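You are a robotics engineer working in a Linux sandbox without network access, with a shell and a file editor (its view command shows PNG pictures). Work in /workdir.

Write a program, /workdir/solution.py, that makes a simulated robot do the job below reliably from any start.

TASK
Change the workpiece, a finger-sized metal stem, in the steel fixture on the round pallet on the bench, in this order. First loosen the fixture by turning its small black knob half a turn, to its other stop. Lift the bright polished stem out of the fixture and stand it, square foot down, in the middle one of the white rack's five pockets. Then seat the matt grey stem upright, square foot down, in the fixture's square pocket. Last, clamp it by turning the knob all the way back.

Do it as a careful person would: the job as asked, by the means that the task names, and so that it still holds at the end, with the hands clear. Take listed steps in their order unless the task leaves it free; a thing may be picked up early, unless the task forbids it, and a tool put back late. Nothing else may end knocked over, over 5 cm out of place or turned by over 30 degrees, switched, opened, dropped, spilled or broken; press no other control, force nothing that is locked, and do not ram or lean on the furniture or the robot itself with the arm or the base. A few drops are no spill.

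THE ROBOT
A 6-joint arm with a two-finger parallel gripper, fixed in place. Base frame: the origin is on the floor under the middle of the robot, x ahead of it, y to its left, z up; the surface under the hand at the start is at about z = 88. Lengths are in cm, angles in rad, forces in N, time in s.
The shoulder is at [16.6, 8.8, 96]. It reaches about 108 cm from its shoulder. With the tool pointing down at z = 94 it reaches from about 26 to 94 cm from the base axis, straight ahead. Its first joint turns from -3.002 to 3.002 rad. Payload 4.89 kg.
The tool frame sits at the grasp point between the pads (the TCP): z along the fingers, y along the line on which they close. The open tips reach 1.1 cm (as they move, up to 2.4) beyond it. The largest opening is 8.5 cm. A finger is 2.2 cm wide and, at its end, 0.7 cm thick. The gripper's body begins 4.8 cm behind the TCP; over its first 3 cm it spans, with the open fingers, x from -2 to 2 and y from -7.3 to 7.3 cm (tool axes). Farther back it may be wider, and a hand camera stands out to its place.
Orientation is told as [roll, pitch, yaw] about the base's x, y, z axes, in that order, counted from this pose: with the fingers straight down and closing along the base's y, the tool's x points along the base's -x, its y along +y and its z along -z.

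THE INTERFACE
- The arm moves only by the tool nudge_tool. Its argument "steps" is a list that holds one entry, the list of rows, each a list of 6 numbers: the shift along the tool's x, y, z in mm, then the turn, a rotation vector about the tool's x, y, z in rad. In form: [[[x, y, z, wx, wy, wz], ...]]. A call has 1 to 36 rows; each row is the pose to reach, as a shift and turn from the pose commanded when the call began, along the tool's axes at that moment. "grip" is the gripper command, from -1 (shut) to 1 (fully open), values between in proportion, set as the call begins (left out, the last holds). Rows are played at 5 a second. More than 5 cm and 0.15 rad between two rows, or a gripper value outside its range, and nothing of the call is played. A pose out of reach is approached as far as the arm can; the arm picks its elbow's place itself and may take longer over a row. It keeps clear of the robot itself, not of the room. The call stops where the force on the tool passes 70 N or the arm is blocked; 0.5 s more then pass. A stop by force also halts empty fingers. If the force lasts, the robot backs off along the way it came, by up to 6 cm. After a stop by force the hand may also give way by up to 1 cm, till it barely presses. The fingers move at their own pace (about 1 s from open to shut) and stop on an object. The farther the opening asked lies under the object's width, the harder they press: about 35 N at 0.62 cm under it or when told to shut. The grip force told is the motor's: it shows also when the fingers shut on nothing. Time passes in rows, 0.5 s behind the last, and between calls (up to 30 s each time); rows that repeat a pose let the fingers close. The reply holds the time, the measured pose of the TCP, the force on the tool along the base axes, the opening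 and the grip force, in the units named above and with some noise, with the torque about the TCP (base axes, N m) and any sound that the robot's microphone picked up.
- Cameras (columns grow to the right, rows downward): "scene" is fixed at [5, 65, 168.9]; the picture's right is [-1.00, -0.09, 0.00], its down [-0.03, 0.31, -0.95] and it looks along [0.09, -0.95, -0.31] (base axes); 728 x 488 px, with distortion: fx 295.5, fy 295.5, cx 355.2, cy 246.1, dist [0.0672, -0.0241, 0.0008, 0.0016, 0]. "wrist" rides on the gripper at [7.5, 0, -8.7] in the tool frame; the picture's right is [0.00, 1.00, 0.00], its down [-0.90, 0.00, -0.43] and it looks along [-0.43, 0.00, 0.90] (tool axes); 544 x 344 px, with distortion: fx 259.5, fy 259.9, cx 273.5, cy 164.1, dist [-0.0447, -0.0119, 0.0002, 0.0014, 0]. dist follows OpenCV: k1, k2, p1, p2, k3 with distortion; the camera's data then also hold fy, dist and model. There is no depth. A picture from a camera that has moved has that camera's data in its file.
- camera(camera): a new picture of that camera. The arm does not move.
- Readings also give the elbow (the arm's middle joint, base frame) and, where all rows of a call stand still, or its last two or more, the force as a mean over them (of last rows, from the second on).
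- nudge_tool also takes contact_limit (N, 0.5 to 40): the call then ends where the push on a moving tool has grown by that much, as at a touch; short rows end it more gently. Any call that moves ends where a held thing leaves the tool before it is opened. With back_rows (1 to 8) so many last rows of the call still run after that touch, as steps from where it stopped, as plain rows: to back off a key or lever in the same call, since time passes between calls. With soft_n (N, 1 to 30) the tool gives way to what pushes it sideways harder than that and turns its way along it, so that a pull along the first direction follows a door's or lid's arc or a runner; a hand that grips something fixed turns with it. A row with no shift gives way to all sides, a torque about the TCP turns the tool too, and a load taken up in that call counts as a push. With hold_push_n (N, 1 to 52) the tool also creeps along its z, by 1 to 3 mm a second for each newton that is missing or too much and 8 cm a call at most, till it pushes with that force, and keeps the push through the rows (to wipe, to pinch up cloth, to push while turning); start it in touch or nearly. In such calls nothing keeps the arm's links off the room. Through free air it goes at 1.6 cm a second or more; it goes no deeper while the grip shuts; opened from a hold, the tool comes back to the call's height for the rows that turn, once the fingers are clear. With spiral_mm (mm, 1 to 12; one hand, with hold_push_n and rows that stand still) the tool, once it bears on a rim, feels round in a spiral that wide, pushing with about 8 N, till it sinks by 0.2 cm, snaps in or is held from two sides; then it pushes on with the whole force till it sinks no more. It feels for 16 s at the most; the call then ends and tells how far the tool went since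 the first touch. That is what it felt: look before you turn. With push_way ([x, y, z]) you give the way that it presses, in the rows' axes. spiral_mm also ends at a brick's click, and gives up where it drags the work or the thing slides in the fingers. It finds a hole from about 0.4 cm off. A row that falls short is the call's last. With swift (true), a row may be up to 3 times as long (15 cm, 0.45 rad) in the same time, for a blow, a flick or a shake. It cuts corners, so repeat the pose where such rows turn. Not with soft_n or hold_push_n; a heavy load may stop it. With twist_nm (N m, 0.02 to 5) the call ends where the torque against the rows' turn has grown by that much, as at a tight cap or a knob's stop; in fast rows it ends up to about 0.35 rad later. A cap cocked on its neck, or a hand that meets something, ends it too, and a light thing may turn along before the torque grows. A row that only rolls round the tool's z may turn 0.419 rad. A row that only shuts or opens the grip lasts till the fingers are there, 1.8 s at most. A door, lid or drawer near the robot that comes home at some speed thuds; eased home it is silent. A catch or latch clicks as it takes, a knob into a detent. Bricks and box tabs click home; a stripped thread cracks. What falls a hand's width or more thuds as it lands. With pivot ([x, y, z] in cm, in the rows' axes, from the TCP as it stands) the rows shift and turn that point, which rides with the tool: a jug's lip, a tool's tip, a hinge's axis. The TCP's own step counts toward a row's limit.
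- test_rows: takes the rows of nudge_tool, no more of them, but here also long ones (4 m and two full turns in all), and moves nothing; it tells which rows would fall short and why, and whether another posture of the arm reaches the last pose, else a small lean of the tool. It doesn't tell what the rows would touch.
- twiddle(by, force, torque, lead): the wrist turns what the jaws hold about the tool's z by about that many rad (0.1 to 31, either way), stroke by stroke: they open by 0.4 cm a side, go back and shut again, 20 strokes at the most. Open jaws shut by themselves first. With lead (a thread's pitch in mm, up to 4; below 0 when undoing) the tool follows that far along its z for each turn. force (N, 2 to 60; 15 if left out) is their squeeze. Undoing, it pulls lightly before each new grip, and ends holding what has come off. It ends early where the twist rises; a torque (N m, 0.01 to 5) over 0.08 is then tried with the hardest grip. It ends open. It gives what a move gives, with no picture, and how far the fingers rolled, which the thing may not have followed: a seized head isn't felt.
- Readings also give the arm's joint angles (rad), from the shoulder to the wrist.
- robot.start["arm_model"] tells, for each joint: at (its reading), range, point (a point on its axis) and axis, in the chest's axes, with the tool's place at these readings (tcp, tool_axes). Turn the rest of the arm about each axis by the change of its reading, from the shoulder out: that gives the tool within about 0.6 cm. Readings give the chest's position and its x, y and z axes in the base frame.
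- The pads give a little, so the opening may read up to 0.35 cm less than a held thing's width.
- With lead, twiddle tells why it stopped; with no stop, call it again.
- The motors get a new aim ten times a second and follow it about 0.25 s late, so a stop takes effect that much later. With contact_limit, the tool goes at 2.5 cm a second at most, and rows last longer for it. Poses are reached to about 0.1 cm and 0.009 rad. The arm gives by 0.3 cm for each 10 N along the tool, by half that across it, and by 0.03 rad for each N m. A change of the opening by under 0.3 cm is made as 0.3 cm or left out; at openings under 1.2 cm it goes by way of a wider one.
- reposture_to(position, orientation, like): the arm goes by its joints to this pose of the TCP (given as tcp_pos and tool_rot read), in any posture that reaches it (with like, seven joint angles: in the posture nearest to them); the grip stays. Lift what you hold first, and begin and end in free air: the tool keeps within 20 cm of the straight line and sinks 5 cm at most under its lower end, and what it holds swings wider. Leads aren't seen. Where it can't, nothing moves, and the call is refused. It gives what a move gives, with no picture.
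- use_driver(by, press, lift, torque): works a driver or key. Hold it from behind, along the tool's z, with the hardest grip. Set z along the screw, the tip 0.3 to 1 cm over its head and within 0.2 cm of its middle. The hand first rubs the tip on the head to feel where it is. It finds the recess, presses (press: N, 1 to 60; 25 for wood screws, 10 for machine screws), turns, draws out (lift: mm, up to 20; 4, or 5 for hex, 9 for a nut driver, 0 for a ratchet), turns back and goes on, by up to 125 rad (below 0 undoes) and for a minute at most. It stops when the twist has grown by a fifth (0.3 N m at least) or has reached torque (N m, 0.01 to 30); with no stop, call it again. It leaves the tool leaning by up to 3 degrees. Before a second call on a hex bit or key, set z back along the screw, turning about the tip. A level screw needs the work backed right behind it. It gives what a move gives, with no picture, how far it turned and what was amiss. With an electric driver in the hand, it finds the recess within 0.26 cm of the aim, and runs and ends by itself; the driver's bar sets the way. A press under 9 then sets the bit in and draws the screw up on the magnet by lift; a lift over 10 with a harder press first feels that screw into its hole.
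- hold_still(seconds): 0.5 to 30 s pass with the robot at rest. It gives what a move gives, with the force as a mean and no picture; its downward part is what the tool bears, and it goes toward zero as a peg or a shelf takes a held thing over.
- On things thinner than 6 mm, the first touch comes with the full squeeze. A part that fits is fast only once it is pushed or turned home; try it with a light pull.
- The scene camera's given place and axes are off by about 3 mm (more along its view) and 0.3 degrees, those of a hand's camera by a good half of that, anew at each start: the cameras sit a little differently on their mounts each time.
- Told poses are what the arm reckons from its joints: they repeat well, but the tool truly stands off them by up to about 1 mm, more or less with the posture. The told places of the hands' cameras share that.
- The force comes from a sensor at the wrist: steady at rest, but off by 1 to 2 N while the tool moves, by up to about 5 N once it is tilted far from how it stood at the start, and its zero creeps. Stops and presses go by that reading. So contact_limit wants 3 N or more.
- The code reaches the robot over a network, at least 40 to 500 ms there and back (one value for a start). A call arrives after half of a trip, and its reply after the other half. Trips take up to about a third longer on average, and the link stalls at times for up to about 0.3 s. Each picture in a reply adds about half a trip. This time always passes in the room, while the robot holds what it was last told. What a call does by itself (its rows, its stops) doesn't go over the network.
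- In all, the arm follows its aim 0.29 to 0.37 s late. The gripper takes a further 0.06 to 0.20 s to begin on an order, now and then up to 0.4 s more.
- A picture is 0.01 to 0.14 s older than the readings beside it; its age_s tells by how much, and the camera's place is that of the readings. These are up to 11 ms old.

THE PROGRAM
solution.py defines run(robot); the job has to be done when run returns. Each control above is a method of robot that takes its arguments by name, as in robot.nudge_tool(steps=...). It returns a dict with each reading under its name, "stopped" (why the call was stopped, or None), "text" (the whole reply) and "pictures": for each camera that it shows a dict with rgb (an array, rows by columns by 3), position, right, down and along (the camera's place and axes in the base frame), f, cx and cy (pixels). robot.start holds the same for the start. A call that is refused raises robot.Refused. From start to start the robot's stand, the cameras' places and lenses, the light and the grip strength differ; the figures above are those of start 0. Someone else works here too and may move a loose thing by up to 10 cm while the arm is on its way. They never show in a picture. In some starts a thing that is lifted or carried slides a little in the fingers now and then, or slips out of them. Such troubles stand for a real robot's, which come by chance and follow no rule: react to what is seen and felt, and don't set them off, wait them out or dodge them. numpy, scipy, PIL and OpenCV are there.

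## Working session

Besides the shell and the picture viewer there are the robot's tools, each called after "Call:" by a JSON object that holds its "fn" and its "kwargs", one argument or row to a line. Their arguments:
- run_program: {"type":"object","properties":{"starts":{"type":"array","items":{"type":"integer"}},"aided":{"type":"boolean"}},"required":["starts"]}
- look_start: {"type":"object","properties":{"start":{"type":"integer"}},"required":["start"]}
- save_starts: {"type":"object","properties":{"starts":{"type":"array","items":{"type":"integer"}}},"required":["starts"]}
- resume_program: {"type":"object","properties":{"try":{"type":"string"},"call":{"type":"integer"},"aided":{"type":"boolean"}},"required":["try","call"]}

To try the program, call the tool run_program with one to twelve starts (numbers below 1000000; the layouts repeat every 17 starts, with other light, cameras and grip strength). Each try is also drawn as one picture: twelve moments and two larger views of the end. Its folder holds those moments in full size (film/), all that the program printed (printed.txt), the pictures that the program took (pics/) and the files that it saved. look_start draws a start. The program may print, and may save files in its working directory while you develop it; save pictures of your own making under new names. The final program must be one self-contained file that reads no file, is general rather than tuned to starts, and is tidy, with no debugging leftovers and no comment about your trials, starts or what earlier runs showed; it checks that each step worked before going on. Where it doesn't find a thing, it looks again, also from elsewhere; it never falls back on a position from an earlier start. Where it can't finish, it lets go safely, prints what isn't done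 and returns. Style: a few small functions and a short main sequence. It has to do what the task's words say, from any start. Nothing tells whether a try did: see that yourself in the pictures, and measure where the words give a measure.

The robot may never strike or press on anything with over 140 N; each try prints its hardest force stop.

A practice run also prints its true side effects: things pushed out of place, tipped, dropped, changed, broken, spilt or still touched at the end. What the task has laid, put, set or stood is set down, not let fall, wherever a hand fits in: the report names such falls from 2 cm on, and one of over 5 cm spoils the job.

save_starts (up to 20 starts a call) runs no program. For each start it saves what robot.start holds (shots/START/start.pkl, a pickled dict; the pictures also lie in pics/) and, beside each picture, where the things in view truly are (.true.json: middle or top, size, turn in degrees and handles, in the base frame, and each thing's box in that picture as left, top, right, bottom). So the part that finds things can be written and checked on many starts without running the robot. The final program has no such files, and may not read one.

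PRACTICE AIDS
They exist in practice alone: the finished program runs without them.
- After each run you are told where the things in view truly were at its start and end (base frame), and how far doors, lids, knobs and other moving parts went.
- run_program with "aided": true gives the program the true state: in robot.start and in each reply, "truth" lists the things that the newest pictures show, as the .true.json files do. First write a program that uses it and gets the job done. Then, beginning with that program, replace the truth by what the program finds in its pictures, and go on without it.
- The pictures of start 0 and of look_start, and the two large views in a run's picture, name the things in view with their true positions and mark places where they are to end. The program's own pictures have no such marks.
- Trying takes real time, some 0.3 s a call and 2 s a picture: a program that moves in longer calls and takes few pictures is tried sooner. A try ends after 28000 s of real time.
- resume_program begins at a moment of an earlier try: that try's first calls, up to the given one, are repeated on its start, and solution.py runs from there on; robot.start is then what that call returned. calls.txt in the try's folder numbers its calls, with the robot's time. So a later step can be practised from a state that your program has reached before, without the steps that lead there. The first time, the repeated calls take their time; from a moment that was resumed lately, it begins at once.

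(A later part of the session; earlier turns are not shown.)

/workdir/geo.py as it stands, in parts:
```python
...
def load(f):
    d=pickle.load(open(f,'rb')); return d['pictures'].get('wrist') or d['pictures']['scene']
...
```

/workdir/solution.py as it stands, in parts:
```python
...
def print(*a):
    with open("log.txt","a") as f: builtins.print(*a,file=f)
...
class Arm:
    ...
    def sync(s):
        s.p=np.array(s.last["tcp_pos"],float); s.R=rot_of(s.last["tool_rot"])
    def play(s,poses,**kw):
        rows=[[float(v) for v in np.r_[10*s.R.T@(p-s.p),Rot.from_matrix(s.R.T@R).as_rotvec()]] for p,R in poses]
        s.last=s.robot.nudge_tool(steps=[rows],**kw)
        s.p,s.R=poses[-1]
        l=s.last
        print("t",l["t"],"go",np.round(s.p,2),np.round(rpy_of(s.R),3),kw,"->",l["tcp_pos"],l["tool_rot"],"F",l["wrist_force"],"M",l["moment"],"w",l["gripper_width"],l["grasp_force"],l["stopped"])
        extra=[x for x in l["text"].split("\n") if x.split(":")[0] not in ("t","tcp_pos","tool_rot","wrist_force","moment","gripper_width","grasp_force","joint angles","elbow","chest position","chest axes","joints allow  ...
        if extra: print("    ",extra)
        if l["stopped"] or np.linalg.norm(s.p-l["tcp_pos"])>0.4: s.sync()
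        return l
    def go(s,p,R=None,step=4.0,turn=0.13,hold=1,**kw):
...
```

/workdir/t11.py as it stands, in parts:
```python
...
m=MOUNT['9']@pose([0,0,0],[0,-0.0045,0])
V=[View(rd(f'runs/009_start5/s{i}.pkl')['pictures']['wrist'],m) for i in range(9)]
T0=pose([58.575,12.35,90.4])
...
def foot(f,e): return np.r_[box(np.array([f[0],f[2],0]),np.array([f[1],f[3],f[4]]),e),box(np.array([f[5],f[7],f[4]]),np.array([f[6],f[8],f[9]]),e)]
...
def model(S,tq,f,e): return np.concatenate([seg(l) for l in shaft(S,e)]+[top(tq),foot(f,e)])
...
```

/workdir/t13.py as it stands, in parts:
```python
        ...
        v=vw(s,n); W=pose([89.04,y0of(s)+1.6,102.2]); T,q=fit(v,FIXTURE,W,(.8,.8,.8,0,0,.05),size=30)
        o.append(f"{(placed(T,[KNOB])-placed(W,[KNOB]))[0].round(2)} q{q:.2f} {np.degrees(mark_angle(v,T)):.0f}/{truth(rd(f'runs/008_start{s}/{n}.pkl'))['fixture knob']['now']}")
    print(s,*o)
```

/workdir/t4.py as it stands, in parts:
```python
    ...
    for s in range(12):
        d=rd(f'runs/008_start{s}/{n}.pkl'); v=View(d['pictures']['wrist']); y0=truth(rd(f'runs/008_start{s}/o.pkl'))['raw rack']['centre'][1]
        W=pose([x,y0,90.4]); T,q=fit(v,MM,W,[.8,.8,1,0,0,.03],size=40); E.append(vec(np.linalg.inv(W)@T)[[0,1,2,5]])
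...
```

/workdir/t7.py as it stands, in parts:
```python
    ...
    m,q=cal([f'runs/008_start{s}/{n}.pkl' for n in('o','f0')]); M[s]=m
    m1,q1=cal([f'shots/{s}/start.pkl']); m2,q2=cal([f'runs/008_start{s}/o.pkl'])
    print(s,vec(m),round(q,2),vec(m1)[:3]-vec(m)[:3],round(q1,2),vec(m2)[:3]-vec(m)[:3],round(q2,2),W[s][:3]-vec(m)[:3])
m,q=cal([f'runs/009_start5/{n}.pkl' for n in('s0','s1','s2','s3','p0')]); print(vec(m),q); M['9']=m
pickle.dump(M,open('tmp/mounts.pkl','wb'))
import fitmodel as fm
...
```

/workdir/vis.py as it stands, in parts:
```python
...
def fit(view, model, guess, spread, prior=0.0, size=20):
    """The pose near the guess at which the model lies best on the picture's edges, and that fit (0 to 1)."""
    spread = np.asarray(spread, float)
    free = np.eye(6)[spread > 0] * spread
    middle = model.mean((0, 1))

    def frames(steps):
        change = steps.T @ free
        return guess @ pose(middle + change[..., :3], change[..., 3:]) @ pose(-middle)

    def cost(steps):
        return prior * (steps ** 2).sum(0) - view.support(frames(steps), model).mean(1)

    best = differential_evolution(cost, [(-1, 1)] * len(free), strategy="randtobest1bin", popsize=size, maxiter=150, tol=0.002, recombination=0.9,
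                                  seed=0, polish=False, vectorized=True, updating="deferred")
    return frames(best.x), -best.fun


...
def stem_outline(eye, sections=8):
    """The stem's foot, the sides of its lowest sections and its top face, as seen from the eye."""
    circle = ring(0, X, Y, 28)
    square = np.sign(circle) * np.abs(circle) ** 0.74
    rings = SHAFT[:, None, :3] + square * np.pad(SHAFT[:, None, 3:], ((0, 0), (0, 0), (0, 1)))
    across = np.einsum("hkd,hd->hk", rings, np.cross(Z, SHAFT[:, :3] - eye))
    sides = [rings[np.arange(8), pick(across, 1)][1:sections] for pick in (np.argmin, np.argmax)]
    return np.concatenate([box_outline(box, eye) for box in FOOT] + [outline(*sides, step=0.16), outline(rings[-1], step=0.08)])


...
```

```bash
cd /workdir; cat > core.py <<'E'
"""Changes the workpiece: loosens the fixture, racks the bright stem, seats the matt stem and clamps it.

Things are found by fitting their edges to the wrist camera's pictures.
Lengths are in cm, and poses are 4 x 4 matrices in the base frame.
"""
from collections import namedtuple

import cv2
import numpy as np
from scipy.optimize import differential_evolution
from scipy.spatial.transform import Rotation

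X, Y, Z = np.eye(3)
BENCH = 88.0
CLEAR = BENCH + 25  # at this height the hand and a held stem pass over everything on the bench
LOOKOUTS = [(x, y, BENCH + 36) for y in (0, 20, -20) for x in (60, 75, 48)]


class Failed(Exception):
    """A step could not be done."""


# ---------------------------------------------------------------- geometry

def pose(shift=(0, 0, 0), turn=(0, 0, 0)):
    """The pose, or poses, with this shift and rotation vector."""
    shift, turn = np.broadcast_arrays(np.asarray(shift, float), np.asarray(turn, float))
    result = np.zeros(shift.shape[:-1] + (4, 4))
    result[..., :3, :3] = Rotation.from_rotvec(turn.copy()).as_matrix()
    result[..., :3, 3] = shift
    result[..., 3, 3] = 1
    return result


def turn_of(frame):
    return Rotation.from_matrix(frame[..., :3, :3]).as_rotvec()


def placed(frame, points):
    """Points given in a frame, or in each of many frames, in the base frame."""
    return np.asarray(points) @ frame[..., :3, :3].swapaxes(-1, -2) + frame[..., None, :3, 3]


def distance(a, b):
    return np.linalg.norm(a[:3, 3] - b[:3, 3])


def rectangle(x0, x1, y0, y1, z=0):
    return [(x0, y0, z), (x1, y0, z), (x1, y1, z), (x0, y1, z), (x0, y0, z)]


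def ring(centre, u, v, count=12):
    angles = np.linspace(0, 2 * np.pi, count + 1)[:, None]
    return centre + np.cos(angles) * u + np.sin(angles) * v


def outline(*lines, step):
    """Cuts polylines into short pieces, each given by its two ends."""
    pieces = []
    for line in lines:
        for a, b in zip(line[:-1], line[1:]):
            ends = np.linspace(a, b, 1 + max(1, round(np.linalg.norm(np.subtract(a, b)) / step)))
            pieces += zip(ends[:-1], ends[1:])
    return np.array(pieces)


DOWN = pose(turn=np.pi * Y)
FLIP = pose(turn=np.pi * Z)


# ---------------------------------------------------------------- shapes of things

# The fully open finger pads, in the tool's frame.
PADS = outline(*[line for s in (-1, 1) for line in (
    [(0.85, s * y, z) for y, z in ((4.57, 1.07), (4.57, -2.45), (5.1, -2.45), (5.1, 1.07), (4.57, 1.07))],
    [(0.85, s * 4.26, 1.07), (-1.1, s * 4.26, 1.07), (-1.1, s * 4.26, -2.0)])], step=0.15)

# A holder's frame lies in the mouth of its middle pocket; its other pockets are along y.
Holder = namedtuple("Holder", "name edges height depth pockets colour least_fit")
RACK_POCKETS = (0, -5, 5, -10, 10)
RACK_EDGES = np.concatenate([
    outline(rectangle(-3.25, 3.25, -13, 13), step=0.8),
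    outline(*[rectangle(-1.05, 1.05, y - 0.85, y + 0.85) for y in RACK_POCKETS], step=0.35)])
KNOB = np.array([-8.62, 0, 0.38])
FIXTURE_EDGES = np.concatenate([
    outline(*[ring((x, y, -3.67), 0.72 * X, 0.72 * Y) for x in (-10.45, 1.18) for y in (-3.22, 3.57)],
            *[ring((-4.5, y, 2.1), 0.25 * X, 0.25 * Y, 8) for y in (-1.02, 1.07)],
            ring(KNOB, 1.34 * Y, 1.34 * Z, 20), rectangle(-0.37, 1.29, 0.93, 1.47),
            rectangle(-2.5, 3.3, -1.87, 2.2)[:4], rectangle(-2.5, 0.97, -0.82, 0.8)[:4], step=0.3),
    outline([(-3.65, -1.8, 1.98), (-3.65, 1.8, 1.98)], [(-7.02, -1.8, 1.9), (-7.02, 1.8, 1.9)],
            [(-9.2, -1.89, -1.13), (-7.3, -1.89, -1.13)], [(-9.2, 2.58, -2.64), (-3, 2.58, -2.64)],
            [(-9.74, -1.8, -0.88), (-9.74, 1.8, -0.88)], rectangle(1, -12.06, -4.22, 4.58, -3.7)[:4], step=0.6)])
FIXTURE = Holder("fixture", FIXTURE_EDGES, 14.2, 1.2, (0,), lambda r, b: r >= 0, 0.28)
WHITE_RACK = Holder("white rack", RACK_EDGES, 2.4, 1.6, RACK_POCKETS, lambda r, b: b < 1.25 * r, 0.45)
BLUE_RACK = Holder("blue rack", RACK_EDGES, 2.4, 1.6, RACK_POCKETS, lambda r, b: b > 1.35 * r + 10, 0.4)

# A stem's frame lies in the underside of its foot, which is two boxes. Shaft sections: x, y, z and half sizes.
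FOOT = np.array([[(-0.89, -0.7, 0), (0.89, 0.7, 0.45)], [(-0.44, -0.67, 0.45), (0.44, 0.46, 1.2)]])
SHAFT = np.array([(-0.03, -0.27, 1.9, 0.44, 0.32), (-0.19, -0.31, 2.7, 0.62, 0.5), (-0.35, -0.26, 3.7, 0.79, 0.62),
                  (-0.29, -0.17, 4.7, 0.89, 0.68), (-0.14, -0.11, 5.7, 0.83, 0.7), (0.12, -0.04, 6.7, 0.71, 0.69),
                  (0.3, 0, 7.72, 0.64, 0.65)])
ROUNDED = np.sign(ring(0, X, Y, 28)) * np.abs(ring(0, X, Y, 28)) ** 0.74
SECTIONS = SHAFT[:, None, :3] + ROUNDED * np.pad(SHAFT[:, None, 3:], ((0, 0), (0, 0), (0, 1)))
STEM_TOP = outline(SECTIONS[-1], step=0.08)


def box_lines(corners, eye):
    """The edges of a box that face the eye."""
    facing = np.array([eye < corners[0], eye > corners[1]])
    for b, c in ((0, 1), (1, 2), (2, 0)):
        for i, j in np.ndindex(2, 2):
            if facing[i, b] or facing[j, c]:
                line = corners.copy()
                line[:, [b, c]] = corners[i, b], corners[j, c]
                yield line


def stem_edges(view, stem, sections=len(SHAFT)):
    """A stem's foot, top face and the sides of its lowest sections, as the camera sees them."""
    eye = (np.linalg.inv(stem) @ view.camera)[:3, 3]
    across = np.einsum("hkd,hd->hk", SECTIONS, np.cross(Z, SHAFT[:, :3] - eye))
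    sides = [SECTIONS[np.arange(sections), pick(across[:sections], 1)] for pick in (np.argmin, np.argmax)]
    return np.concatenate([outline(*box_lines(FOOT[0], eye), *box_lines(FOOT[1], eye), *sides, step=0.16), STEM_TOP])


# ---------------------------------------------------------------- seeing

def edge_map(rgb):
    """Edge strength relative to the surroundings (0 to 1), as a vector at twice the edge normal's angle."""
    gx, gy = (cv2.Sobel(rgb, cv2.CV_32F, *order) for order in ((1, 0), (0, 1)))
    vector = np.dstack([(gx * gx - gy * gy).sum(2), (2 * gx * gy).sum(2)])
    power = np.linalg.norm(vector, axis=2)
    peak = cv2.GaussianBlur(cv2.dilate(power, np.ones((7, 7))), (0, 0), 1.5)
    return vector / (peak + 6 * np.median(power) + 1)[..., None]


class View:
    """A picture with its camera, and its edges at twice the picture's size."""

    def __init__(self, picture, mount):
        self.rgb = cv2.GaussianBlur(picture["rgb"].astype(np.float32), (0, 0), 0.6)
        self.edges = edge_map(cv2.resize(self.rgb, None, fx=2, fy=2, interpolation=cv2.INTER_CUBIC))
        self.lens = np.float32([picture["f"], picture["fy"], picture["cx"], picture["cy"], *picture["dist"][:4]])
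        told = np.transpose([picture[key] for key in ("right", "down", "along", "position")])
        self.camera = np.vstack([told, (0, 0, 0, 1)]) @ mount

    def pixels(self, frame, points):
        fx, fy, cx, cy, k1, k2, p1, p2 = self.lens
        local = placed(np.linalg.inv(self.camera) @ frame, points).astype(np.float32)
        x, y = (np.clip(local[..., i] / np.maximum(local[..., 2], 1), -1.3, 1.3) for i in (0, 1))
        r2 = x * x + y * y
        scale = 1 + r2 * (k1 + r2 * k2) + 2 * (p1 * y + p2 * x)
        return np.atleast_2d(fx * (x * scale + p2 * r2) + cx, fy * (y * scale + p1 * r2) + cy)

    def colours(self, frame, points):
        return cv2.remap(self.rgb, *self.pixels(frame, points), cv2.INTER_LINEAR)

    def support(self, frames, model, edges=None):
        """How well the model lies on the edges (0 to 1), for each of the frames."""
        (u0, v0), (u1, v1) = (self.pixels(frames, model[:, end]) for end in (0, 1))
        found = cv2.remap(self.edges if edges is None else edges, u0 + u1 + 0.5, v0 + v1 + 0.5, cv2.INTER_LINEAR)
        du, dv = u1 - u0, v1 - v0
        along = (found[..., 0] * (dv * dv - du * du) - found[..., 1] * 2 * du * dv) / (du * du + dv * dv + 1e-6)
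        return np.maximum(along, 0).mean(1)

    def level_grid(self, height):
        """Points at this height, evenly spread over the picture."""
        fx, fy, cx, cy = self.lens[:4]
        v, u = np.mgrid[:self.rgb.shape[0]:4, :self.rgb.shape[1]:4].reshape(2, -1)
        rays = np.c_[(u - cx) / fx, (v - cy) / fy, np.ones(len(u))] @ self.camera[:3, :3].T
        rays = rays[rays[:, 2] < -0.3]
        return self.camera[:3, 3] + rays * (height - self.camera[2, 3]) / rays[:, 2:]


def fit(view, model, guess, spread, edges=None, effort=30):
    """The model's best support and its pose there, within the spread (shifts, then turns) of the guess."""
    free = np.diag(spread)[np.nonzero(spread)]
    middle = model.mean((0, 1))

    def frames(steps):
        change = steps.T @ free
        return guess @ pose(middle + change[..., :3], change[..., 3:]) @ pose(-middle)

    best = differential_evolution(
        lambda steps: 0.005 * (steps ** 2).sum(0) - view.support(frames(steps), model, edges), [(-1, 1)] * len(free),
        strategy="randtobest1bin", popsize=effort, maxiter=150, tol=0.002, recombination=0.9, seed=0, polish=False,
        vectorized=True, updating="deferred")
    return -best.fun, frames(best.x)


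def best_of(fits, least):
    """The pose of the best of these fits, or None if that is too poor."""
    score, frame = max(fits, key=lambda found: found[0], default=(0, None))
    return frame if score > least else None


def search(view, holder):
    """The holder's pose, wherever it is in the picture, or None."""
    spots = view.level_grid(BENCH + holder.height)
    patches = [(x, y, 0) for x in (-2, 0, 2) for y in (-2.5, 2.5)]
    red, _, blue = np.median(view.colours(pose(spots), patches), 1).T
    spots = spots[holder.colour(red, blue)]
    if not len(spots):
        return None
    blurred = cv2.GaussianBlur(view.edges, (0, 0), 3.5)
    turns = np.linspace(-0.5, 0.5, 21)
    scores = np.array([view.support(pose(spots, turn * Z), holder.edges[::3], blurred) for turn in turns])
    fits = []
    for _ in range(5):
        turn, spot = np.unravel_index(scores.argmax(), scores.shape)
        fits.append(fit(view, holder.edges, pose(spots[spot], turns[turn] * Z), (0.9, 0.9, 1, 0, 0, 0.08)))
        scores[:, np.linalg.norm(spots - spots[spot], axis=1) < 2] = 0
    return best_of(fits, holder.least_fit)


def standing_stem(view, holder, frame, pockets):
    """The pose of a stem that stands on the floor of one of these pockets, or None."""
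    guesses = [frame @ pose((0, y, -holder.depth)) @ flip for y in pockets for flip in (pose(), FLIP)]
    return best_of([fit(view, stem_edges(view, guess), guess, (0.25, 0.25, 0.1, 0, 0, 0.1), effort=15)
                    for guess in guesses], 0.2)


def mark_angle(view, fixture):
    """The angle of the knob's white mark, anticlockwise from straight down."""
    face = np.mgrid[-1.1:1.11:0.04, -1.1:1.11:0.04].reshape(2, -1).T
    face = face[np.hypot(*face.T) < 1.1]
    grey = view.colours(fixture @ pose(KNOB), np.insert(face, 0, -0.47, axis=1))[0].min(1)
    weight = np.maximum(grey - (np.median(grey) + grey.max()) / 2, 1e-6)
    along = np.linalg.eigh(np.cov(face.T, aweights=weight))[1][:, 1]
    return np.arctan2(*-along * np.sign(weight @ face @ along))


# ---------------------------------------------------------------- moving

class Hand:
    """The gripper with its camera; `held` is the pose of a held stem in the tool's frame."""

    def __init__(self, robot):
        self.robot, self.reply, self.mount, self.held = robot, robot.start, pose(), None

    @property
    def tool(self):
        return pose(self.reply["tcp_pos"], Rotation.from_euler("xyz", self.reply["tool_rot"]).as_rotvec()) @ DOWN

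    @property
    def stem(self):
        return self.tool @ self.held

    def look(self):
        return View(self.robot.camera(camera="wrist")["pictures"]["wrist"], self.mount)

    def play(self, poses, width=None, **limits):
        """Goes through the poses; tells whether nothing stopped it."""
        steps = np.linalg.inv(self.tool) @ poses
        rows = np.c_[10 * steps[:, :3, 3], turn_of(steps)]
        grip = {} if width is None else {"grip": width / 4.25 - 1}
        self.reply = self.robot.nudge_tool(steps=[rows.tolist()], **grip, **limits)
        if self.held is not None and self.reply["gripper_width"] < 0.7:
            self.held = None
            raise Failed("the stem slipped out of the fingers")
        return not self.reply["stopped"]

    def grip(self, width):
        self.play([self.tool] * 3, width)
        return self.reply["gripper_width"]

    def move(self, goal, step=3.0, **options):
        start = self.tool
        shift, turn = goal[:3, 3] - start[:3, 3], turn_of(goal @ np.linalg.inv(start))
        count = min(34, int(max(np.linalg.norm(shift) / step, np.linalg.norm(turn) / 0.12)) + 1)
        share = np.minimum(np.arange(1, count + 2) / count, 1)[:, None]
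        return self.play(pose(start[:3, 3] + share * shift, share * turn) @ pose(-start[:3, 3]) @ start, **options)

    def bring(self, stem, step=0.5):
        """Moves the held stem to this pose, unless it touches something."""
        return self.move(stem @ np.linalg.inv(self.held), step, contact_limit=3.5)

    def rise(self):
        if self.tool[2, 3] < CLEAR - 0.5:
            self.move(pose((CLEAR - self.tool[2, 3]) * Z) @ self.tool, 2)

    def travel(self, goal, width=None):
        """Goes up, across and carefully down to the goal."""
        self.rise()
        self.move(pose(max(CLEAR - goal[2, 3], 0) * Z) @ goal, width=width)
        if goal[2, 3] < CLEAR and not self.move(goal, 1, contact_limit=6):
            raise Failed("something is in the hand's way")


def calibrate(hand):
    """Corrects the camera's told place by where it sees the open fingers."""
    views = []
    for place in LOOKOUTS[:2]:
        hand.travel(pose(place) @ DOWN, width=8.5)
        views.append(hand.look())
    view, edges = views[-1], np.mean([view.edges for view in views], 0)
    seen = best_of([fit(view, PADS, hand.tool, (0.6, 0.6, 1, 0, 0, 0.01), edges, effort=50)], 0.4)
    if seen is not None:
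        hand.mount = np.linalg.inv(view.camera) @ hand.tool @ np.linalg.inv(seen) @ view.camera


def survey(hand, holder):
    """Looks over the bench from one place after another until it sees the holder."""
    for place in sorted(LOOKOUTS, key=lambda place: distance(pose(place), hand.tool)):
        hand.travel(pose(place) @ DOWN)
        frame = search(hand.look(), holder)
        if frame is not None:
            return frame
    raise Failed(f"the {holder.name} is nowhere to be seen")


def approach(hand, holder, frame, station, width=None):
    """Takes the tool to a station, given in the holder's frame, and follows the holder if it has been moved."""
    for _ in range(4):
        hand.travel(frame @ station, width)
        view = hand.look()
        found = search(view, holder)
        if found is not None and distance(found, frame) < 1:
            return view, found
        frame = survey(hand, holder) if found is None else found
    raise Failed(f"the {holder.name} is not where it was seen")


# ---------------------------------------------------------------- the knob

def read_knob(hand, fixture):
    view, fixture = approach(hand, FIXTURE, fixture, pose(KNOB + (-3, 0, 4.5), -0.7 * Y) @ DOWN, width=8.5)
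    return fixture, mark_angle(view, fixture)


def stroke_knob(hand, fixture, angle):
    """Turns the knob anticlockwise by the angle, in strokes from above; the last is light and slips at the stop."""
    def swung(turns):
        return fixture @ pose(KNOB, np.multiply.outer(turns, -X)) @ pose(1.9 * Z) @ DOWN

    strokes = int(abs(angle) / 0.7) + 1
    arc = np.r_[np.linspace(-0.5, 0.5, 11), 0.5] * angle / strokes
    hand.travel(swung(0), width=3.5)
    hand.play(swung(np.minimum(arc[5:] / arc[-1], 1) * arc[0]))
    for left in reversed(range(strokes)):
        if not 2.3 < hand.grip(2.1 if left else 2.4) < 3:
            raise Failed("the fingers missed the knob")
        turned = hand.play(swung(arc), twist_nm=0.6)
        hand.grip(3.5)
        if not (turned and left):
            break
        hand.play(swung(-arc))
    hand.move(swung(0))


def turn_knob(hand, fixture, goal, way):
    """Turns the knob, the given way round, until its mark is at the goal."""
    for rounds_left in (3, 2, 1, 0):
        fixture, angle = read_knob(hand, fixture)
        left = (way * (goal - angle) + np.pi / 2) % (2 * np.pi) - np.pi / 2
        if left < 0.04:
            return fixture
        if rounds_left:
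            stroke_knob(hand, fixture, way * (left + 0.15))
    raise Failed(f"the knob is {np.degrees(left):.0f} degrees short of its stop")


# ---------------------------------------------------------------- the stems

def facing(stem):
    """The half turn, or none, that makes a stem's x point away from the robot."""
    return FLIP if stem[0, 0] < 0 else pose()


def grip_pose(stem):
    """The tool's pose with the pads flat on the shaft's slanted sides, leaning so that the camera sees the foot."""
    return stem @ pose((-0.1, -0.5, 0), -0.065 * X) @ pose(5.8 * Z) @ facing(stem) @ pose(turn=-0.26 * Y) @ DOWN


def over_pocket(holder, y=0):
    return pose((0, y, 11.8 - holder.depth), -0.26 * Y) @ DOWN


def pick(hand, holder, frame):
    """Lifts the stem out of the holder."""
    pocket = 0
    for _ in range(4):
        view, frame = approach(hand, holder, frame, over_pocket(holder, pocket), width=3.5)
        stem = standing_stem(view, holder, frame, holder.pockets)
        if stem is None:
            pocket = -2 if pocket > 0 else 2
            continue
        pocket, seen_from = (np.linalg.inv(frame) @ stem)[1, 3], pocket
        if abs(pocket - seen_from) > 3:
            continue
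        hand.move(pose(3 * Z) @ grip_pose(stem), 1, contact_limit=4)
        if hand.move(grip_pose(stem), 0.5, contact_limit=4) and 1.0 < hand.grip(0) < 1.7:
            hand.held = np.linalg.inv(hand.tool) @ stem
            if hand.move(pose(3 * Z) @ hand.tool, 0.4, contact_limit=10):
                return frame
            hand.held = None
        hand.grip(3.5)
    raise Failed(f"no stem could be taken from the {holder.name}")


def measure_held(hand, frame):
    """Finds how the stem sits in the fingers, from pictures with different backgrounds."""
    views = []
    for y in (2.5, -2.5, 0):
        hand.bring(frame @ pose((-1, y, 4.5)) @ facing(hand.stem), 1)
        views.append(hand.look())
    view, edges = views[-1], np.mean([view.edges for view in views], 0)
    guess = hand.stem @ pose(-0.7 * Z)
    stem = best_of([fit(view, stem_edges(view, guess, 3), guess, (1.3, 0.35, 1.8, 0.08, 0.25, 0.25), edges, 80)], 0.25)
    if stem is not None:
        hand.held = np.linalg.inv(hand.tool) @ stem
    return stem is not None


def sits_still(hand, view):
    """Whether the stem's top is still where it was measured in the fingers."""
    score, stem = fit(view, STEM_TOP, hand.stem, (0, 0.2, 1.5, 0, 0, 0))
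    return score > 0.2 and distance(stem, hand.stem) < 0.07


def insert(hand, holder, frame):
    """Lowers the measured stem into the middle pocket; tells whether it stands on the floor."""
    for offset in ((0, 0), (0, 0), (0, 0.1), (0, -0.1), (0.15, 0), (-0.15, 0)):
        hand.bring(frame @ pose((*offset, 1.0)) @ facing(hand.stem))
        view = hand.look()
        frame = best_of([fit(view, holder.edges, frame, (0.6, 0.6, 0.3, 0, 0, 0.05))], holder.least_fit)
        if frame is None or not sits_still(hand, view):
            return False
        mouth = frame @ pose((*offset, 0)) @ facing(hand.stem)
        hand.bring(mouth @ pose(0.5 * Z), 0.2)
        hand.bring(mouth @ pose(-(holder.depth + 0.5) * Z), 0.1)
        view = hand.look()
        height = hand.stem[2, 3] - frame[2, 3]
        still = sits_still(hand, view)
        if still and height < 0.4 - holder.depth:
            return True
        if still and abs(height) < 0.5:
            # The foot rests on the rim, which tells how far along its line of sight it really is.
            sight = hand.stem[:3, 3] - view.camera[:3, 3]
            hand.held = np.linalg.inv(hand.tool) @ pose(-height * sight / sight[2]) @ hand.stem
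        hand.move(pose((1.2 - min(height, 0)) * Z) @ hand.tool, 0.4)
        if not still:
            break
    return False


def seat(hand, holder, frame):
    """Stands the held stem in the holder's middle pocket and lets go."""
    for _ in range(5):
        _, frame = approach(hand, holder, frame, pose(6 * Z) @ facing(hand.stem) @ np.linalg.inv(hand.held))
        if measure_held(hand, frame) and insert(hand, holder, frame):
            hand.held = None
            hand.grip(3.5)
            view, frame = approach(hand, holder, frame, over_pocket(holder))
            if standing_stem(view, holder, frame, [0]) is None:
                raise Failed(f"the stem does not stand in the {holder.name}")
            return frame
    raise Failed(f"the stem does not go into the {holder.name}")


def run(robot):
    hand = Hand(robot)
    to_do = ["loosen the fixture", "stand the bright stem in the white rack", "seat the matt stem", "clamp the fixture"]
    try:
        calibrate(hand)
        fixture, clamped = read_knob(hand, survey(hand, FIXTURE))
        fixture = turn_knob(hand, fixture, clamped + np.pi, way=1)
        to_do.pop(0)
        white = survey(hand, WHITE_RACK)
        pick(hand, FIXTURE, fixture)
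        seat(hand, WHITE_RACK, white)
        to_do.pop(0)
        pick(hand, BLUE_RACK, survey(hand, BLUE_RACK))
        seat(hand, FIXTURE, fixture)
        to_do.pop(0)
        turn_knob(hand, fixture, clamped, way=-1)
        print("Done: the workpiece is changed.")
    except (Failed, robot.Refused) as trouble:
        print(f"Stopped, since {trouble}. Not done: {'; '.join(to_do)}.")
    hand.rise()
E
cat > debug.py <<'E'


# ======== development logging ========
import pickle as _pk, sys as _sys
np.set_printoptions(precision=2, suppress=True, linewidth=200)
def _log(*a):
    with open("log.txt", "a") as f: print(*a, file=f)
def _vec(T): return None if T is None else np.r_[T[:3, 3], np.degrees(turn_of(T @ facing(T)))]
def _who():
    f=_sys._getframe(2); n=[]
    while f and f.f_code.co_name!="run":
        if f.f_code.co_name[0] not in "_<": n.append(f.f_code.co_name)
        f=f.f_back
    return "/".join(n[::-1])
_n=[0]; _calls=[0]
_play=Hand.play
def _p(self, poses, width=None, **k):
    _calls[0]+=1
    try: return _play(self, poses, width, **k)
    finally:
        l=self.reply
        _log("c",_calls[0],"t",l["t"],_who(),len(poses),width,k,"->",l["tcp_pos"],l["tool_rot"],"err",self.tool[:3,3]-poses[-1][:3,3],"F",l["wrist_force"],"M",l["moment"],"w",l["gripper_width"],l["grasp_force"],l["stopped"] or "", *[x for x in l["text"].split("\n") if "sound" in x.lower() or "hear" in x.lower()])
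Hand.play=_p
def _l(self):
    _calls[0]+=1
    r=self.robot.camera(camera="wrist"); _n[0]+=1
    _pk.dump({**self.reply, **r, "mount": self.mount, "held": self.held, "who": _who()}, open(f"v{_n[0]:02d}.pkl", "wb"))
    _log("LOOK",_n[0],"c",_calls[0],_who(),*[f"| {t['name']} {t['centre']} {t.get('yaw','')} {t.get('tilt','')} {t.get('now','')}" for t in r.get("truth",[]) if t["name"] in ("bright stem","matt stem","fixture knob")])
    return View(r["pictures"]["wrist"], self.mount)
Hand.look=_l
_best=best_of
def best_of(fits, least):
    r=_best(fits, least); _log("  FIT",_who(),np.sort([f[0] for f in fits])[::-1][:3],"least",least,_vec(r),"" if r is None else "flip%d"%(r[0,0]<0)); return r
_still=sits_still
def sits_still(hand, view):
    score, stem = fit(view, STEM_TOP, hand.stem, (0, 0.2, 1.5, 0, 0, 0)); r=_still(hand, view)
    _log("  STILL",r,round(score,2),stem[:3,3]-hand.stem[:3,3],"foot",_vec(hand.stem)); return r
_mark=mark_angle
def mark_angle(view, fixture):
    r=_mark(view, fixture); _log("  MARK",round(np.degrees(r),1)); return r
E
cat > dev.py <<'E'
from core import *
import pickle,glob,os
np.set_printoptions(precision=2,suppress=True,linewidth=170)
def rd(f): return pickle.load(open(f,'rb'))
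def toolof(d): return pose(d['tcp_pos'],Rotation.from_euler('xyz',d['tool_rot']).as_rotvec())@DOWN
def truth(d): return {t['name']:t for t in d.get('truth',[])}
def vec(T): return np.r_[T[:3,3],np.degrees(turn_of(T@facing(T)))]
def V(f): d=rd(f); return View(d['pictures']['wrist'],d['mount'])
MOUNT=pickle.load(open('tmp/mounts.pkl','rb'))
def vw(s,n): return View(rd(f'runs/008_start{s}/{n}.pkl')['pictures']['wrist'],MOUNT[s])
def y0of(s): return truth(rd(f'runs/008_start{s}/o.pkl'))['raw rack']['centre'][1]
def each(v,T,m,edges=None): return np.array([v.support(T[None],m[i:i+1],edges)[0] for i in range(len(m))])
def draw(v,items,box=None,k=4,label='',S=None,edges=None):
    if box is None:
        uv=np.concatenate([np.concatenate(v.pixels(T,m.reshape(-1,3))).T for T,m in items]); box=(*np.maximum(uv.min(0)-12,0).astype(int),*np.minimum(uv.max(0)+12,[544,344]).astype(int))
    x0,y0,x1,y1=box
    if S: k=min(S[0]/(x1-x0),S[1]/(y1-y0))
    im=cv2.resize(v.rgb[y0:y1,x0:x1,::-1].clip(0,255).astype('uint8'),None,fx=k,fy=k,interpolation=cv2.INTER_CUBIC)
    for T,m in items:
        u,w=v.pixels(T,m.mean(1)); s=each(v,T,m,edges)
        for a,b,c in zip(u[0],w[0],s): cv2.circle(im,(int(((a-x0+.5)*k-.5)*8),int(((b-y0+.5)*k-.5)*8)),10,(0,255,0) if c>0.4 else (0,0,255),-1,cv2.LINE_AA,3)
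    if S: im=cv2.copyMakeBorder(im,0,max(0,S[1]-im.shape[0]),0,max(0,S[0]-im.shape[1]),0)[:S[1],:S[0]]
    cv2.putText(im,label,(4,14),0,0.5,(0,255,255),1); return im
def sheet(ims,cols,out='tmp/a.png'):
    ims=list(ims)
    while len(ims)%cols: ims.append(ims[0]*0)
    cv2.imwrite(out,np.vstack([np.hstack(ims[i:i+cols]) for i in range(0,len(ims),cols)]))
E
cat > t14.py <<'E'
from dev import *
def sc(v,h,F,y): 
    return [fit(v, stem_edges(v, g), g, (0.25, 0.25, 0.1, 0, 0, 0.1), effort=15) for g in (F@pose((0,y,-h.depth)),F@pose((0,y,-h.depth))@FLIP)]
for n,h,y in (('b0',FIXTURE,0),('p0',FIXTURE,0),('m7',FIXTURE,0),('b7',WHITE_RACK,0),('b7',WHITE_RACK,5),('m0',BLUE_RACK,0),('m0',BLUE_RACK,5),('m0',BLUE_RACK,-10)):
    o=[]
    for s in range(12):
        v=vw(s,n); y0=y0of(s); W=pose({'fixture':[89.04,y0+1.6,102.2],'white rack':[58.5,y0,90.4],'blue rack':[68.5,y0,90.4]}[h.name])
        F=fit(v,h.edges,W,(.8,.8,.5,0,0,.05))[1]; r=sc(v,h,F,y); o.append('%.2f/%.2f'%(r[0][0],r[1][0]))
    print(n,y,*o)
E
python t14.py; cat core.py debug.py > solution.py
```

```text
b0 0 0.18/0.31 0.19/0.35 0.19/0.30 0.15/0.28 0.17/0.29 0.17/0.33 0.17/0.27 0.18/0.32 0.17/0.29 0.16/0.35 0.17/0.35 0.19/0.32
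p0 0 0.19/0.13 0.17/0.14 0.15/0.11 0.17/0.14 0.19/0.13 0.15/0.13 0.19/0.15 0.14/0.14 0.16/0.12 0.17/0.13 0.19/0.14 0.16/0.14
m7 0 0.16/0.12 0.14/0.15 0.19/0.14 0.21/0.14 0.16/0.17 0.13/0.16 0.41/0.17 0.25/0.18 0.13/0.11 0.16/0.17 0.17/0.13 0.17/0.15
b7 0 0.25/0.33 0.22/0.33 0.23/0.36 0.12/0.15 0.22/0.30 0.20/0.35 0.19/0.15 0.16/0.18 0.13/0.15 0.22/0.34 0.12/0.19 0.19/0.32
b7 5 0.20/0.11 0.19/0.11 0.20/0.11 0.11/0.12 0.17/0.10 0.17/0.11 0.16/0.11 0.14/0.14 0.12/0.12 0.16/0.10 0.11/0.12 0.19/0.11
m0 0 0.42/0.24 0.45/0.24 0.43/0.23 0.39/0.20 0.43/0.23 0.42/0.23 0.41/0.22 0.38/0.20 0.41/0.20 0.40/0.19 0.44/0.23 0.44/0.24
m0 5 0.15/0.12 0.15/0.12 0.15/0.12 0.13/0.10 0.15/0.12 0.14/0.11 0.15/0.12 0.13/0.10 0.15/0.13 0.15/0.12 0.17/0.14 0.15/0.12
m0 -10 0.12/0.08 0.11/0.07 0.09/0.07 0.12/0.07 0.12/0.07 0.11/0.08 0.11/0.08 0.10/0.08 0.10/0.08 0.10/0.07 0.11/0.07 0.11/0.07
```

```bash
cd /workdir; sed -i 's/for guess in guesses\], 0.2)/for guess in guesses], 0.23)/' core.py; cat core.py debug.py > solution.py
```

```text
(no output)
```

Call:
{"fn": "run_program", "kwargs": {
  "starts": [3,6],
  "aided": true
}}

```text
start 3: the program ran to its end; ended at 68 s after 30 calls; force stops 0; side effects: none; picture: runs/010_start3/film.png
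truly, at the start (base frame, cm): fixture knob middle [80.7, 11.6, 102.6], turned to -0.0 degrees (shut 0.0, open 180.0); bright stem middle [89.2, 11.7, 104.9], turned 90.0 degrees; finished rack third pocket top [58.5, 10.0, 88.8], turned -90.0 degrees; matt stem middle [68.4, 9.9, 92.6], turned -90.0 degrees; fixture pocket top [89.0, 11.6, 101.0], turned 90.0 degrees; gauge pin middle [62.0, 28.0, 91.8], turned -90.0 degrees; gauge pin middle [62.0, 32.0, 91.8], turned -90.0 degrees; gauge pin middle [62.0, 36.0, 91.8], turned -90.0 degrees; gauge pin middle [62.0, 40.0, 91.8], turned -90.0 degrees; pin holder middle [62.0, 34.0, 89.4], turned -90.0 degrees; finished rack middle [58.5, 10.0, 89.2], turned -90.0 degrees
truly, at the end (base frame, cm): fixture knob middle [80.7, 11.6, 102.6], turned to -0.0 degrees (shut 0.0, open 180.0); bright stem middle [89.2, 11.7, 104.9], turned 90.0 degrees; finished rack third pocket top [58.5, 10.0, 88.8], turned -90.0 degrees; matt stem middle [68.4, 9.9, 92.6], turned -90.0 degrees; fixture pocket top [89.0, 11.6, 101.0], turned 90.0 degrees; fixture jaw middle [87.2, 11.6, 101.7], slid to 0.01 (shut 0.0, open 0.5); fixture pallet middle [85.0, 12.0, 96.6], turned 90.0 degrees; gauge pin middle [62.0, 28.0, 91.8], turned -90.0 degrees; gauge pin middle [62.0, 32.0, 91.8], turned -90.0 degrees; raw rack middle [68.5, 10.0, 89.2], turned -90.0 degrees; gauge pin middle [62.0, 36.0, 91.8], turned -90.0 degrees; pin holder middle [62.0, 34.0, 89.4], turned -90.0 degrees; finished rack middle [58.5, 10.0, 89.2], turned -90.0 degrees; gauge pin middle [62.0, 40.0, 91.8], turned -90.0 degrees
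truly, parts that move: fixture knob turns from 0 (shut) to 180 (open) degrees: -0 at the start, -0 to -0 on the way, -0 at the end; digital scale tare button slides from 0 (shut) to 2 (open) mm: -0 at the start, -0 to -0 on the way, -0 at the end; start button slides from 0 (shut) to 4 (open) mm: -0 at the start, -0 to -0 on the way, -0 at the end; fixture jaw slides from 0 (shut) to 5 (open) mm: 0.1 at the start, 0.1 to 0.1 on the way, 0.1 at the end; chuck switch turns from 0 (shut) to 90 (open) degrees: 0 at the start, 0 to 0 on the way, 0 at the end
Stopped, since the fixture is not where it was seen. Not done: loosen the fixture; stand the bright stem in the white rack; seat the matt stem; clamp the fixture.

start 6: the program ran to its end; ended at 77 s after 30 calls; force stops 0; side effects: none; picture: runs/010_start6/film.png
truly, at the start (base frame, cm): fixture knob middle [80.7, 11.6, 102.6], turned to -0.0 degrees (shut 0.0, open 180.0); bright stem middle [89.2, 11.7, 104.9], turned 90.0 degrees; finished rack third pocket top [58.5, 10.0, 88.8], turned -90.0 degrees; matt stem middle [68.4, 9.9, 92.6], turned -90.0 degrees; fixture pocket top [89.0, 11.6, 101.0], turned 90.0 degrees
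truly, at the end (base frame, cm): fixture knob middle [80.7, 11.6, 102.6], turned to -0.0 degrees (shut 0.0, open 180.0); bright stem middle [89.2, 11.7, 104.9], turned 90.0 degrees; finished rack third pocket top [58.5, 10.0, 88.8], turned -90.0 degrees; matt stem middle [68.4, 9.9, 92.6], turned -90.0 degrees; fixture pocket top [89.0, 11.6, 101.0], turned 90.0 degrees; fixture jaw middle [87.2, 11.6, 101.7], slid to 0.01 (shut 0.0, open 0.5); fixture pallet middle [85.0, 12.0, 96.6], turned 90.0 degrees; gauge pin middle [62.0, 28.0, 91.8], turned -90.0 degrees; gauge pin middle [62.0, 32.0, 91.8], turned -90.0 degrees; raw rack middle [68.5, 10.0, 89.2], turned -90.0 degrees; gauge pin middle [62.0, 36.0, 91.8], turned -90.0 degrees; pin holder middle [62.0, 34.0, 89.4], turned -90.0 degrees; finished rack middle [58.5, 10.0, 89.2], turned -90.0 degrees; gauge pin middle [62.0, 40.0, 91.8], turned -90.0 degrees
truly, parts that move: fixture knob turns from 0 (shut) to 180 (open) degrees: -0 at the start, -0 to -0 on the way, -0 at the end; digital scale tare button slides from 0 (shut) to 2 (open) mm: -0 at the start, -0 to -0 on the way, -0 at the end; start button slides from 0 (shut) to 4 (open) mm: -0 at the start, -0 to -0 on the way, -0 at the end; fixture jaw slides from 0 (shut) to 5 (open) mm: 0.1 at the start, 0.1 to 0.1 on the way, 0.1 at the end; chuck switch turns from 0 (shut) to 90 (open) degrees: 0 at the start, 0 to 0 on the way, 0 at the end
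Stopped, since the fixture is not where it was seen. Not done: loosen the fixture; stand the bright stem in the white rack; seat the matt stem; clamp the fixture.
```

```bash
cd /workdir; cut -c1-200 runs/010_start3/log.txt | head -24; cat > t15.py <<'E'
from dev import *
for s in (3,6):
  v=V(f'runs/010_start{s}/v04.pkl'); W=pose([89.04,11.6,102.2])
  print(fit(v,FIXTURE.edges,W,(.9,.9,1,0,0,.08))[0], np.concatenate(v.pixels(W,[[0,0,0]])).T, v.camera[:3,3])
E
python t15.py
```

```text
c 1 t 3.3 calibrate/travel/move 13 8.5 {} -> [59.92, -0.04, 123.96] [0.003, -0.002, 0.0] err [-0.08 -0.04 -0.04] F [-0.1, -0.3, 0.4] M [0.02, -0.01, 0.01] w 8.51 0.0 
LOOK 1 c 2 calibrate | fixture knob [80.7, 11.6, 102.6]   -0.0 | bright stem [89.2, 11.7, 104.9] 90.0 0  | matt stem [68.4, 9.9, 92.6] -90.0 0 
c 3 t 5.9 calibrate/travel/move 7 8.5 {} -> [75.06, 0.02, 124.0] [-0.002, 0.002, 0.0] err [0.06 0.02 0.  ] F [-0.4, 0.1, 0.2] M [-0.03, -0.05, 0.0] w 8.51 0.1 
LOOK 2 c 4 calibrate | fixture knob [80.7, 11.6, 102.6]   -0.0 | bright stem [89.2, 11.7, 104.9] 90.0 0  | matt stem [68.4, 9.9, 92.6] -90.0 0 
  FIT calibrate [0.64] least 0.4 [ 74.83   0.04 124.02 179.89  -0.01  -0.18] flip1
c 5 t 7.6 survey/travel/move 2 None {} -> [74.98, 0.03, 124.01] [-0.002, 0.0, 0.0] err [-0.02  0.03  0.01] F [-0.3, -0.1, 0.4] M [0.01, -0.04, 0.01] w 8.51 0.0 
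LOOK 3 c 6 survey | fixture knob [80.7, 11.6, 102.6]   -0.0 | bright stem [89.2, 11.7, 104.9] 90.0 0  | matt stem [68.4, 9.9, 92.6] -90.0 0 
  FIT survey/search [0.4  0.24 0.2 ] least 0.28 [ 89.04  11.69 101.88   0.     0.    -0.03] flip0
c 7 t 13.2 read_knob/approach/travel/move 7 8.5 {} -> [77.43, 11.7, 113.04] [0.003, -0.703, -0.005] err [0.01 0.01 0.04] F [0.5, -0.2, 1.4] M [0.07, 0.16, 0.03] w 8.51 0.1 
c 8 t 16.7 read_knob/approach/travel/move 8 None {'contact_limit': 6} -> [77.44, 11.66, 106.73] [0.003, -0.701, -0.005] err [ 0.02 -0.03 -0.03] F [0.6, 0.2, 1.9] M [0.04, 0.23, 0.0] w 8.51 0.1 
LOOK 4 c 9 read_knob/approach | fixture knob [80.7, 11.6, 102.6]   -0.0 | bright stem [89.2, 11.7, 104.9] 90.0 0  | matt stem [68.4, 9.9, 92.6] -90.0 0 
  FIT read_knob/approach/search [0.14 0.13 0.13] least 0.28 None 
c 10 t 20.8 read_knob/approach/survey/travel/rise/move 5 None {} -> [77.43, 11.68, 112.98] [0.003, -0.701, -0.005] err [-0.01  0.02 -0.02] F [1.0, 0.1, 1.1] M [0.04, 0.2, 0.0] w 8.51 0.1 
c 11 t 23.0 read_knob/approach/survey/travel/move 7 None {} -> [74.98, 20.06, 124.03] [-0.002, 0.0, 0.002] err [-0.02  0.06  0.03] F [-0.6, -0.2, 0.3] M [0.01, -0.06, -0.01] w 8.51 0.0 
LOOK 5 c 12 read_knob/approach/survey | fixture knob [80.7, 11.6, 102.6]   -0.0 | bright stem [89.2, 11.7, 104.9] 90.0 0  | matt stem [68.4, 9.9, 92.6] -90.0 0 
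  FIT read_knob/approach/survey/search [0.47 0.26 0.22] least 0.28 [ 89.09  11.52 101.88   0.     0.     0.04] flip0
c 13 t 28.2 read_knob/approach/travel/move 7 8.5 {} -> [77.54, 11.5, 113.03] [0.0, -0.693, 0.002] err [ 0.07 -0.01  0.03] F [0.0, 0.3, 0.8] M [0.03, 0.04, -0.01] w 8.51 0.0 
c 14 t 31.7 read_knob/approach/travel/move 8 None {'contact_limit': 6} -> [77.48, 11.51, 106.74] [-0.003, -0.7, 0.005] err [ 0.01 -0.   -0.02] F [0.5, -0.1, 1.6] M [0.07, 0.19, 0.01] w 8.51 0.0 
LOOK 6 c 15 read_knob/approach | fixture knob [80.7, 11.6, 102.6]   -0.0 | bright stem [89.2, 11.7, 104.9] 90.0 0  | matt stem [68.4, 9.9, 92.6] -90.0 0 
  FIT read_knob/approach/search [0.15 0.15 0.15] least 0.28 None 
c 16 t 35.6 read_knob/approach/survey/travel/rise/move 5 None {} -> [77.42, 11.52, 113.0] [-0.003, -0.7, 0.005] err [-0.06  0.01  0.  ] F [0.6, -0.2, 0.7] M [0.08, 0.13, 0.02] w 8.51 0.0 
c 17 t 37.9 read_knob/approach/survey/travel/move 7 None {} -> [74.92, 19.98, 123.98] [-0.002, -0.007, 0.001] err [-0.08 -0.02 -0.02] F [0.0, -0.1, 0.4] M [0.02, 0.02, -0.02] w 8.51 0.0 
LOOK 7 c 18 read_knob/approach/survey | fixture knob [80.7, 11.6, 102.6]   -0.0 | bright stem [89.2, 11.7, 104.9] 90.0 0  | matt stem [68.4, 9.9, 92.6] -90.0 0 
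  FIT read_knob/approach/survey/search [0.48 0.26 0.26] least 0.28 [ 89.07  11.53 101.88   0.     0.     0.08] flip0
0.3073363004737101 [[274.38 203.98]] [ 66.21  11.57 108.58]
0.39107458152869684 [[271.26 198.22]] [ 65.82  11.95 109.2 ]
```

```bash
cd /workdir; python - <<'E'
s=open('core.py').read()
a=s.index('def search(view, holder):'); b=s.index('def standing_stem')
s=s[:a]+'''def likely_places(view, holder):
    """Up to five rough poses in the picture at which the holder's colour and edges match."""
    spots = view.level_grid(BENCH + holder.height)
    patches = [(x, y, 0) for x in (-2, 0, 2) for y in (-2.5, 2.5)]
    red, _, blue = np.median(view.colours(pose(spots), patches), 1).T
    spots = spots[holder.colour(red, blue)]
    if len(spots):
        blurred = cv2.GaussianBlur(view.edges, (0, 0), 3.5)
        turns = np.linspace(-0.5, 0.5, 21)
        scores = np.array([view.support(pose(spots, turn * Z), holder.edges[::3], blurred) for turn in turns])
        for _ in range(5):
            turn, spot = np.unravel_index(scores.argmax(), scores.shape)
            yield pose(spots[spot], turns[turn] * Z)
            scores[:, np.linalg.norm(spots - spots[spot], axis=1) < 2] = 0


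def search(view, holder, *expected):
    """The holder's pose, where it is expected or anywhere else in the picture, or None."""
    return best_of([fit(view, holder.edges, guess, (0.9, 0.9, 0.9, 0, 0, 0.08))
                    for guess in (*expected, *likely_places(view, holder))], holder.least_fit)


'''+s[b:]
s=s.replace("found = search(view, holder)\n","found = search(view, holder, frame)\n").replace("r >= 0, 0.28)","r >= 0, 0.25)")
open('core.py','w').write(s)
E
cat core.py debug.py > solution.py
```

```text
(no output)
```

Call:
{"fn": "run_program", "kwargs": {
  "starts": [3],
  "aided": true
}}

```text
start 3: the program ran to its end; ended at 318 s after 142 calls; force stops 0; side effects: none; picture: runs/011_start3/film.png
truly, at the start (base frame, cm): fixture knob middle [80.7, 11.6, 102.6], turned to -0.0 degrees (shut 0.0, open 180.0); bright stem middle [89.2, 11.7, 104.9], turned 90.0 degrees; finished rack third pocket top [58.5, 10.0, 88.8], turned -90.0 degrees; matt stem middle [68.4, 9.9, 92.6], turned -90.0 degrees; fixture pocket top [89.0, 11.6, 101.0], turned 90.0 degrees; gauge pin middle [62.0, 28.0, 91.8], turned -90.0 degrees; gauge pin middle [62.0, 32.0, 91.8], turned -90.0 degrees; gauge pin middle [62.0, 36.0, 91.8], turned -90.0 degrees; gauge pin middle [62.0, 40.0, 91.8], turned -90.0 degrees; pin holder middle [62.0, 34.0, 89.4], turned -90.0 degrees; finished rack middle [58.5, 10.0, 89.2], turned -90.0 degrees
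truly, at the end (base frame, cm): fixture knob middle [80.7, 11.6, 102.6], turned to 0.0 degrees (shut 0.0, open 180.0); bright stem middle [58.5, 10.1, 92.6], turned 92.0 degrees; finished rack third pocket top [58.5, 10.0, 88.8], turned -90.0 degrees; matt stem middle [89.0, 11.6, 104.9], turned -90.0 degrees; fixture pocket top [89.0, 11.6, 101.0], turned 90.0 degrees; fixture pallet middle [85.0, 12.0, 96.6], turned 90.0 degrees; raw rack middle [68.5, 10.0, 89.2], turned -90.0 degrees; finished rack middle [58.5, 10.0, 89.2], turned -90.0 degrees; gauge pin middle [62.0, 28.0, 91.8], turned -90.0 degrees; gauge pin middle [62.0, 32.0, 91.8], turned -90.0 degrees; steel parts dish middle [93.0, -7.5, 90.1], turned -90.0 degrees; gauge pin middle [62.0, 36.0, 91.8], turned -90.0 degrees; pin holder middle [62.0, 34.0, 89.4], turned -90.0 degrees; digital scale middle [65.3, -13.0, 88.9], turned -90.0 degrees; oil pad tin middle [83.0, -16.5, 89.1], turned -90.0 degrees; gauge pin middle [62.0, 40.0, 91.8], turned -90.0 degrees
truly, parts that move: fixture knob turns from 0 (shut) to 180 (open) degrees: -0 at the start, -0 to 180 on the way, 0 at the end; digital scale tare button slides from 0 (shut) to 2 (open) mm: -0 at the start, -0 to -0 on the way, -0 at the end; start button slides from 0 (shut) to 4 (open) mm: -0 at the start, -0 to -0 on the way, -0 at the end; fixture jaw slides from 0 (shut) to 5 (open) mm: 0.1 at the start, 0.1 to 5.2 on the way, 5.2 at the end; chuck switch turns from 0 (shut) to 90 (open) degrees: 0 at the start, 0 to 0 on the way, 0 at the end; right bench drawer slides from 0 (shut) to 360 (open) mm: 0 at the start, 0 to 0 on the way, 0 at the end
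Done: the workpiece is changed.
```

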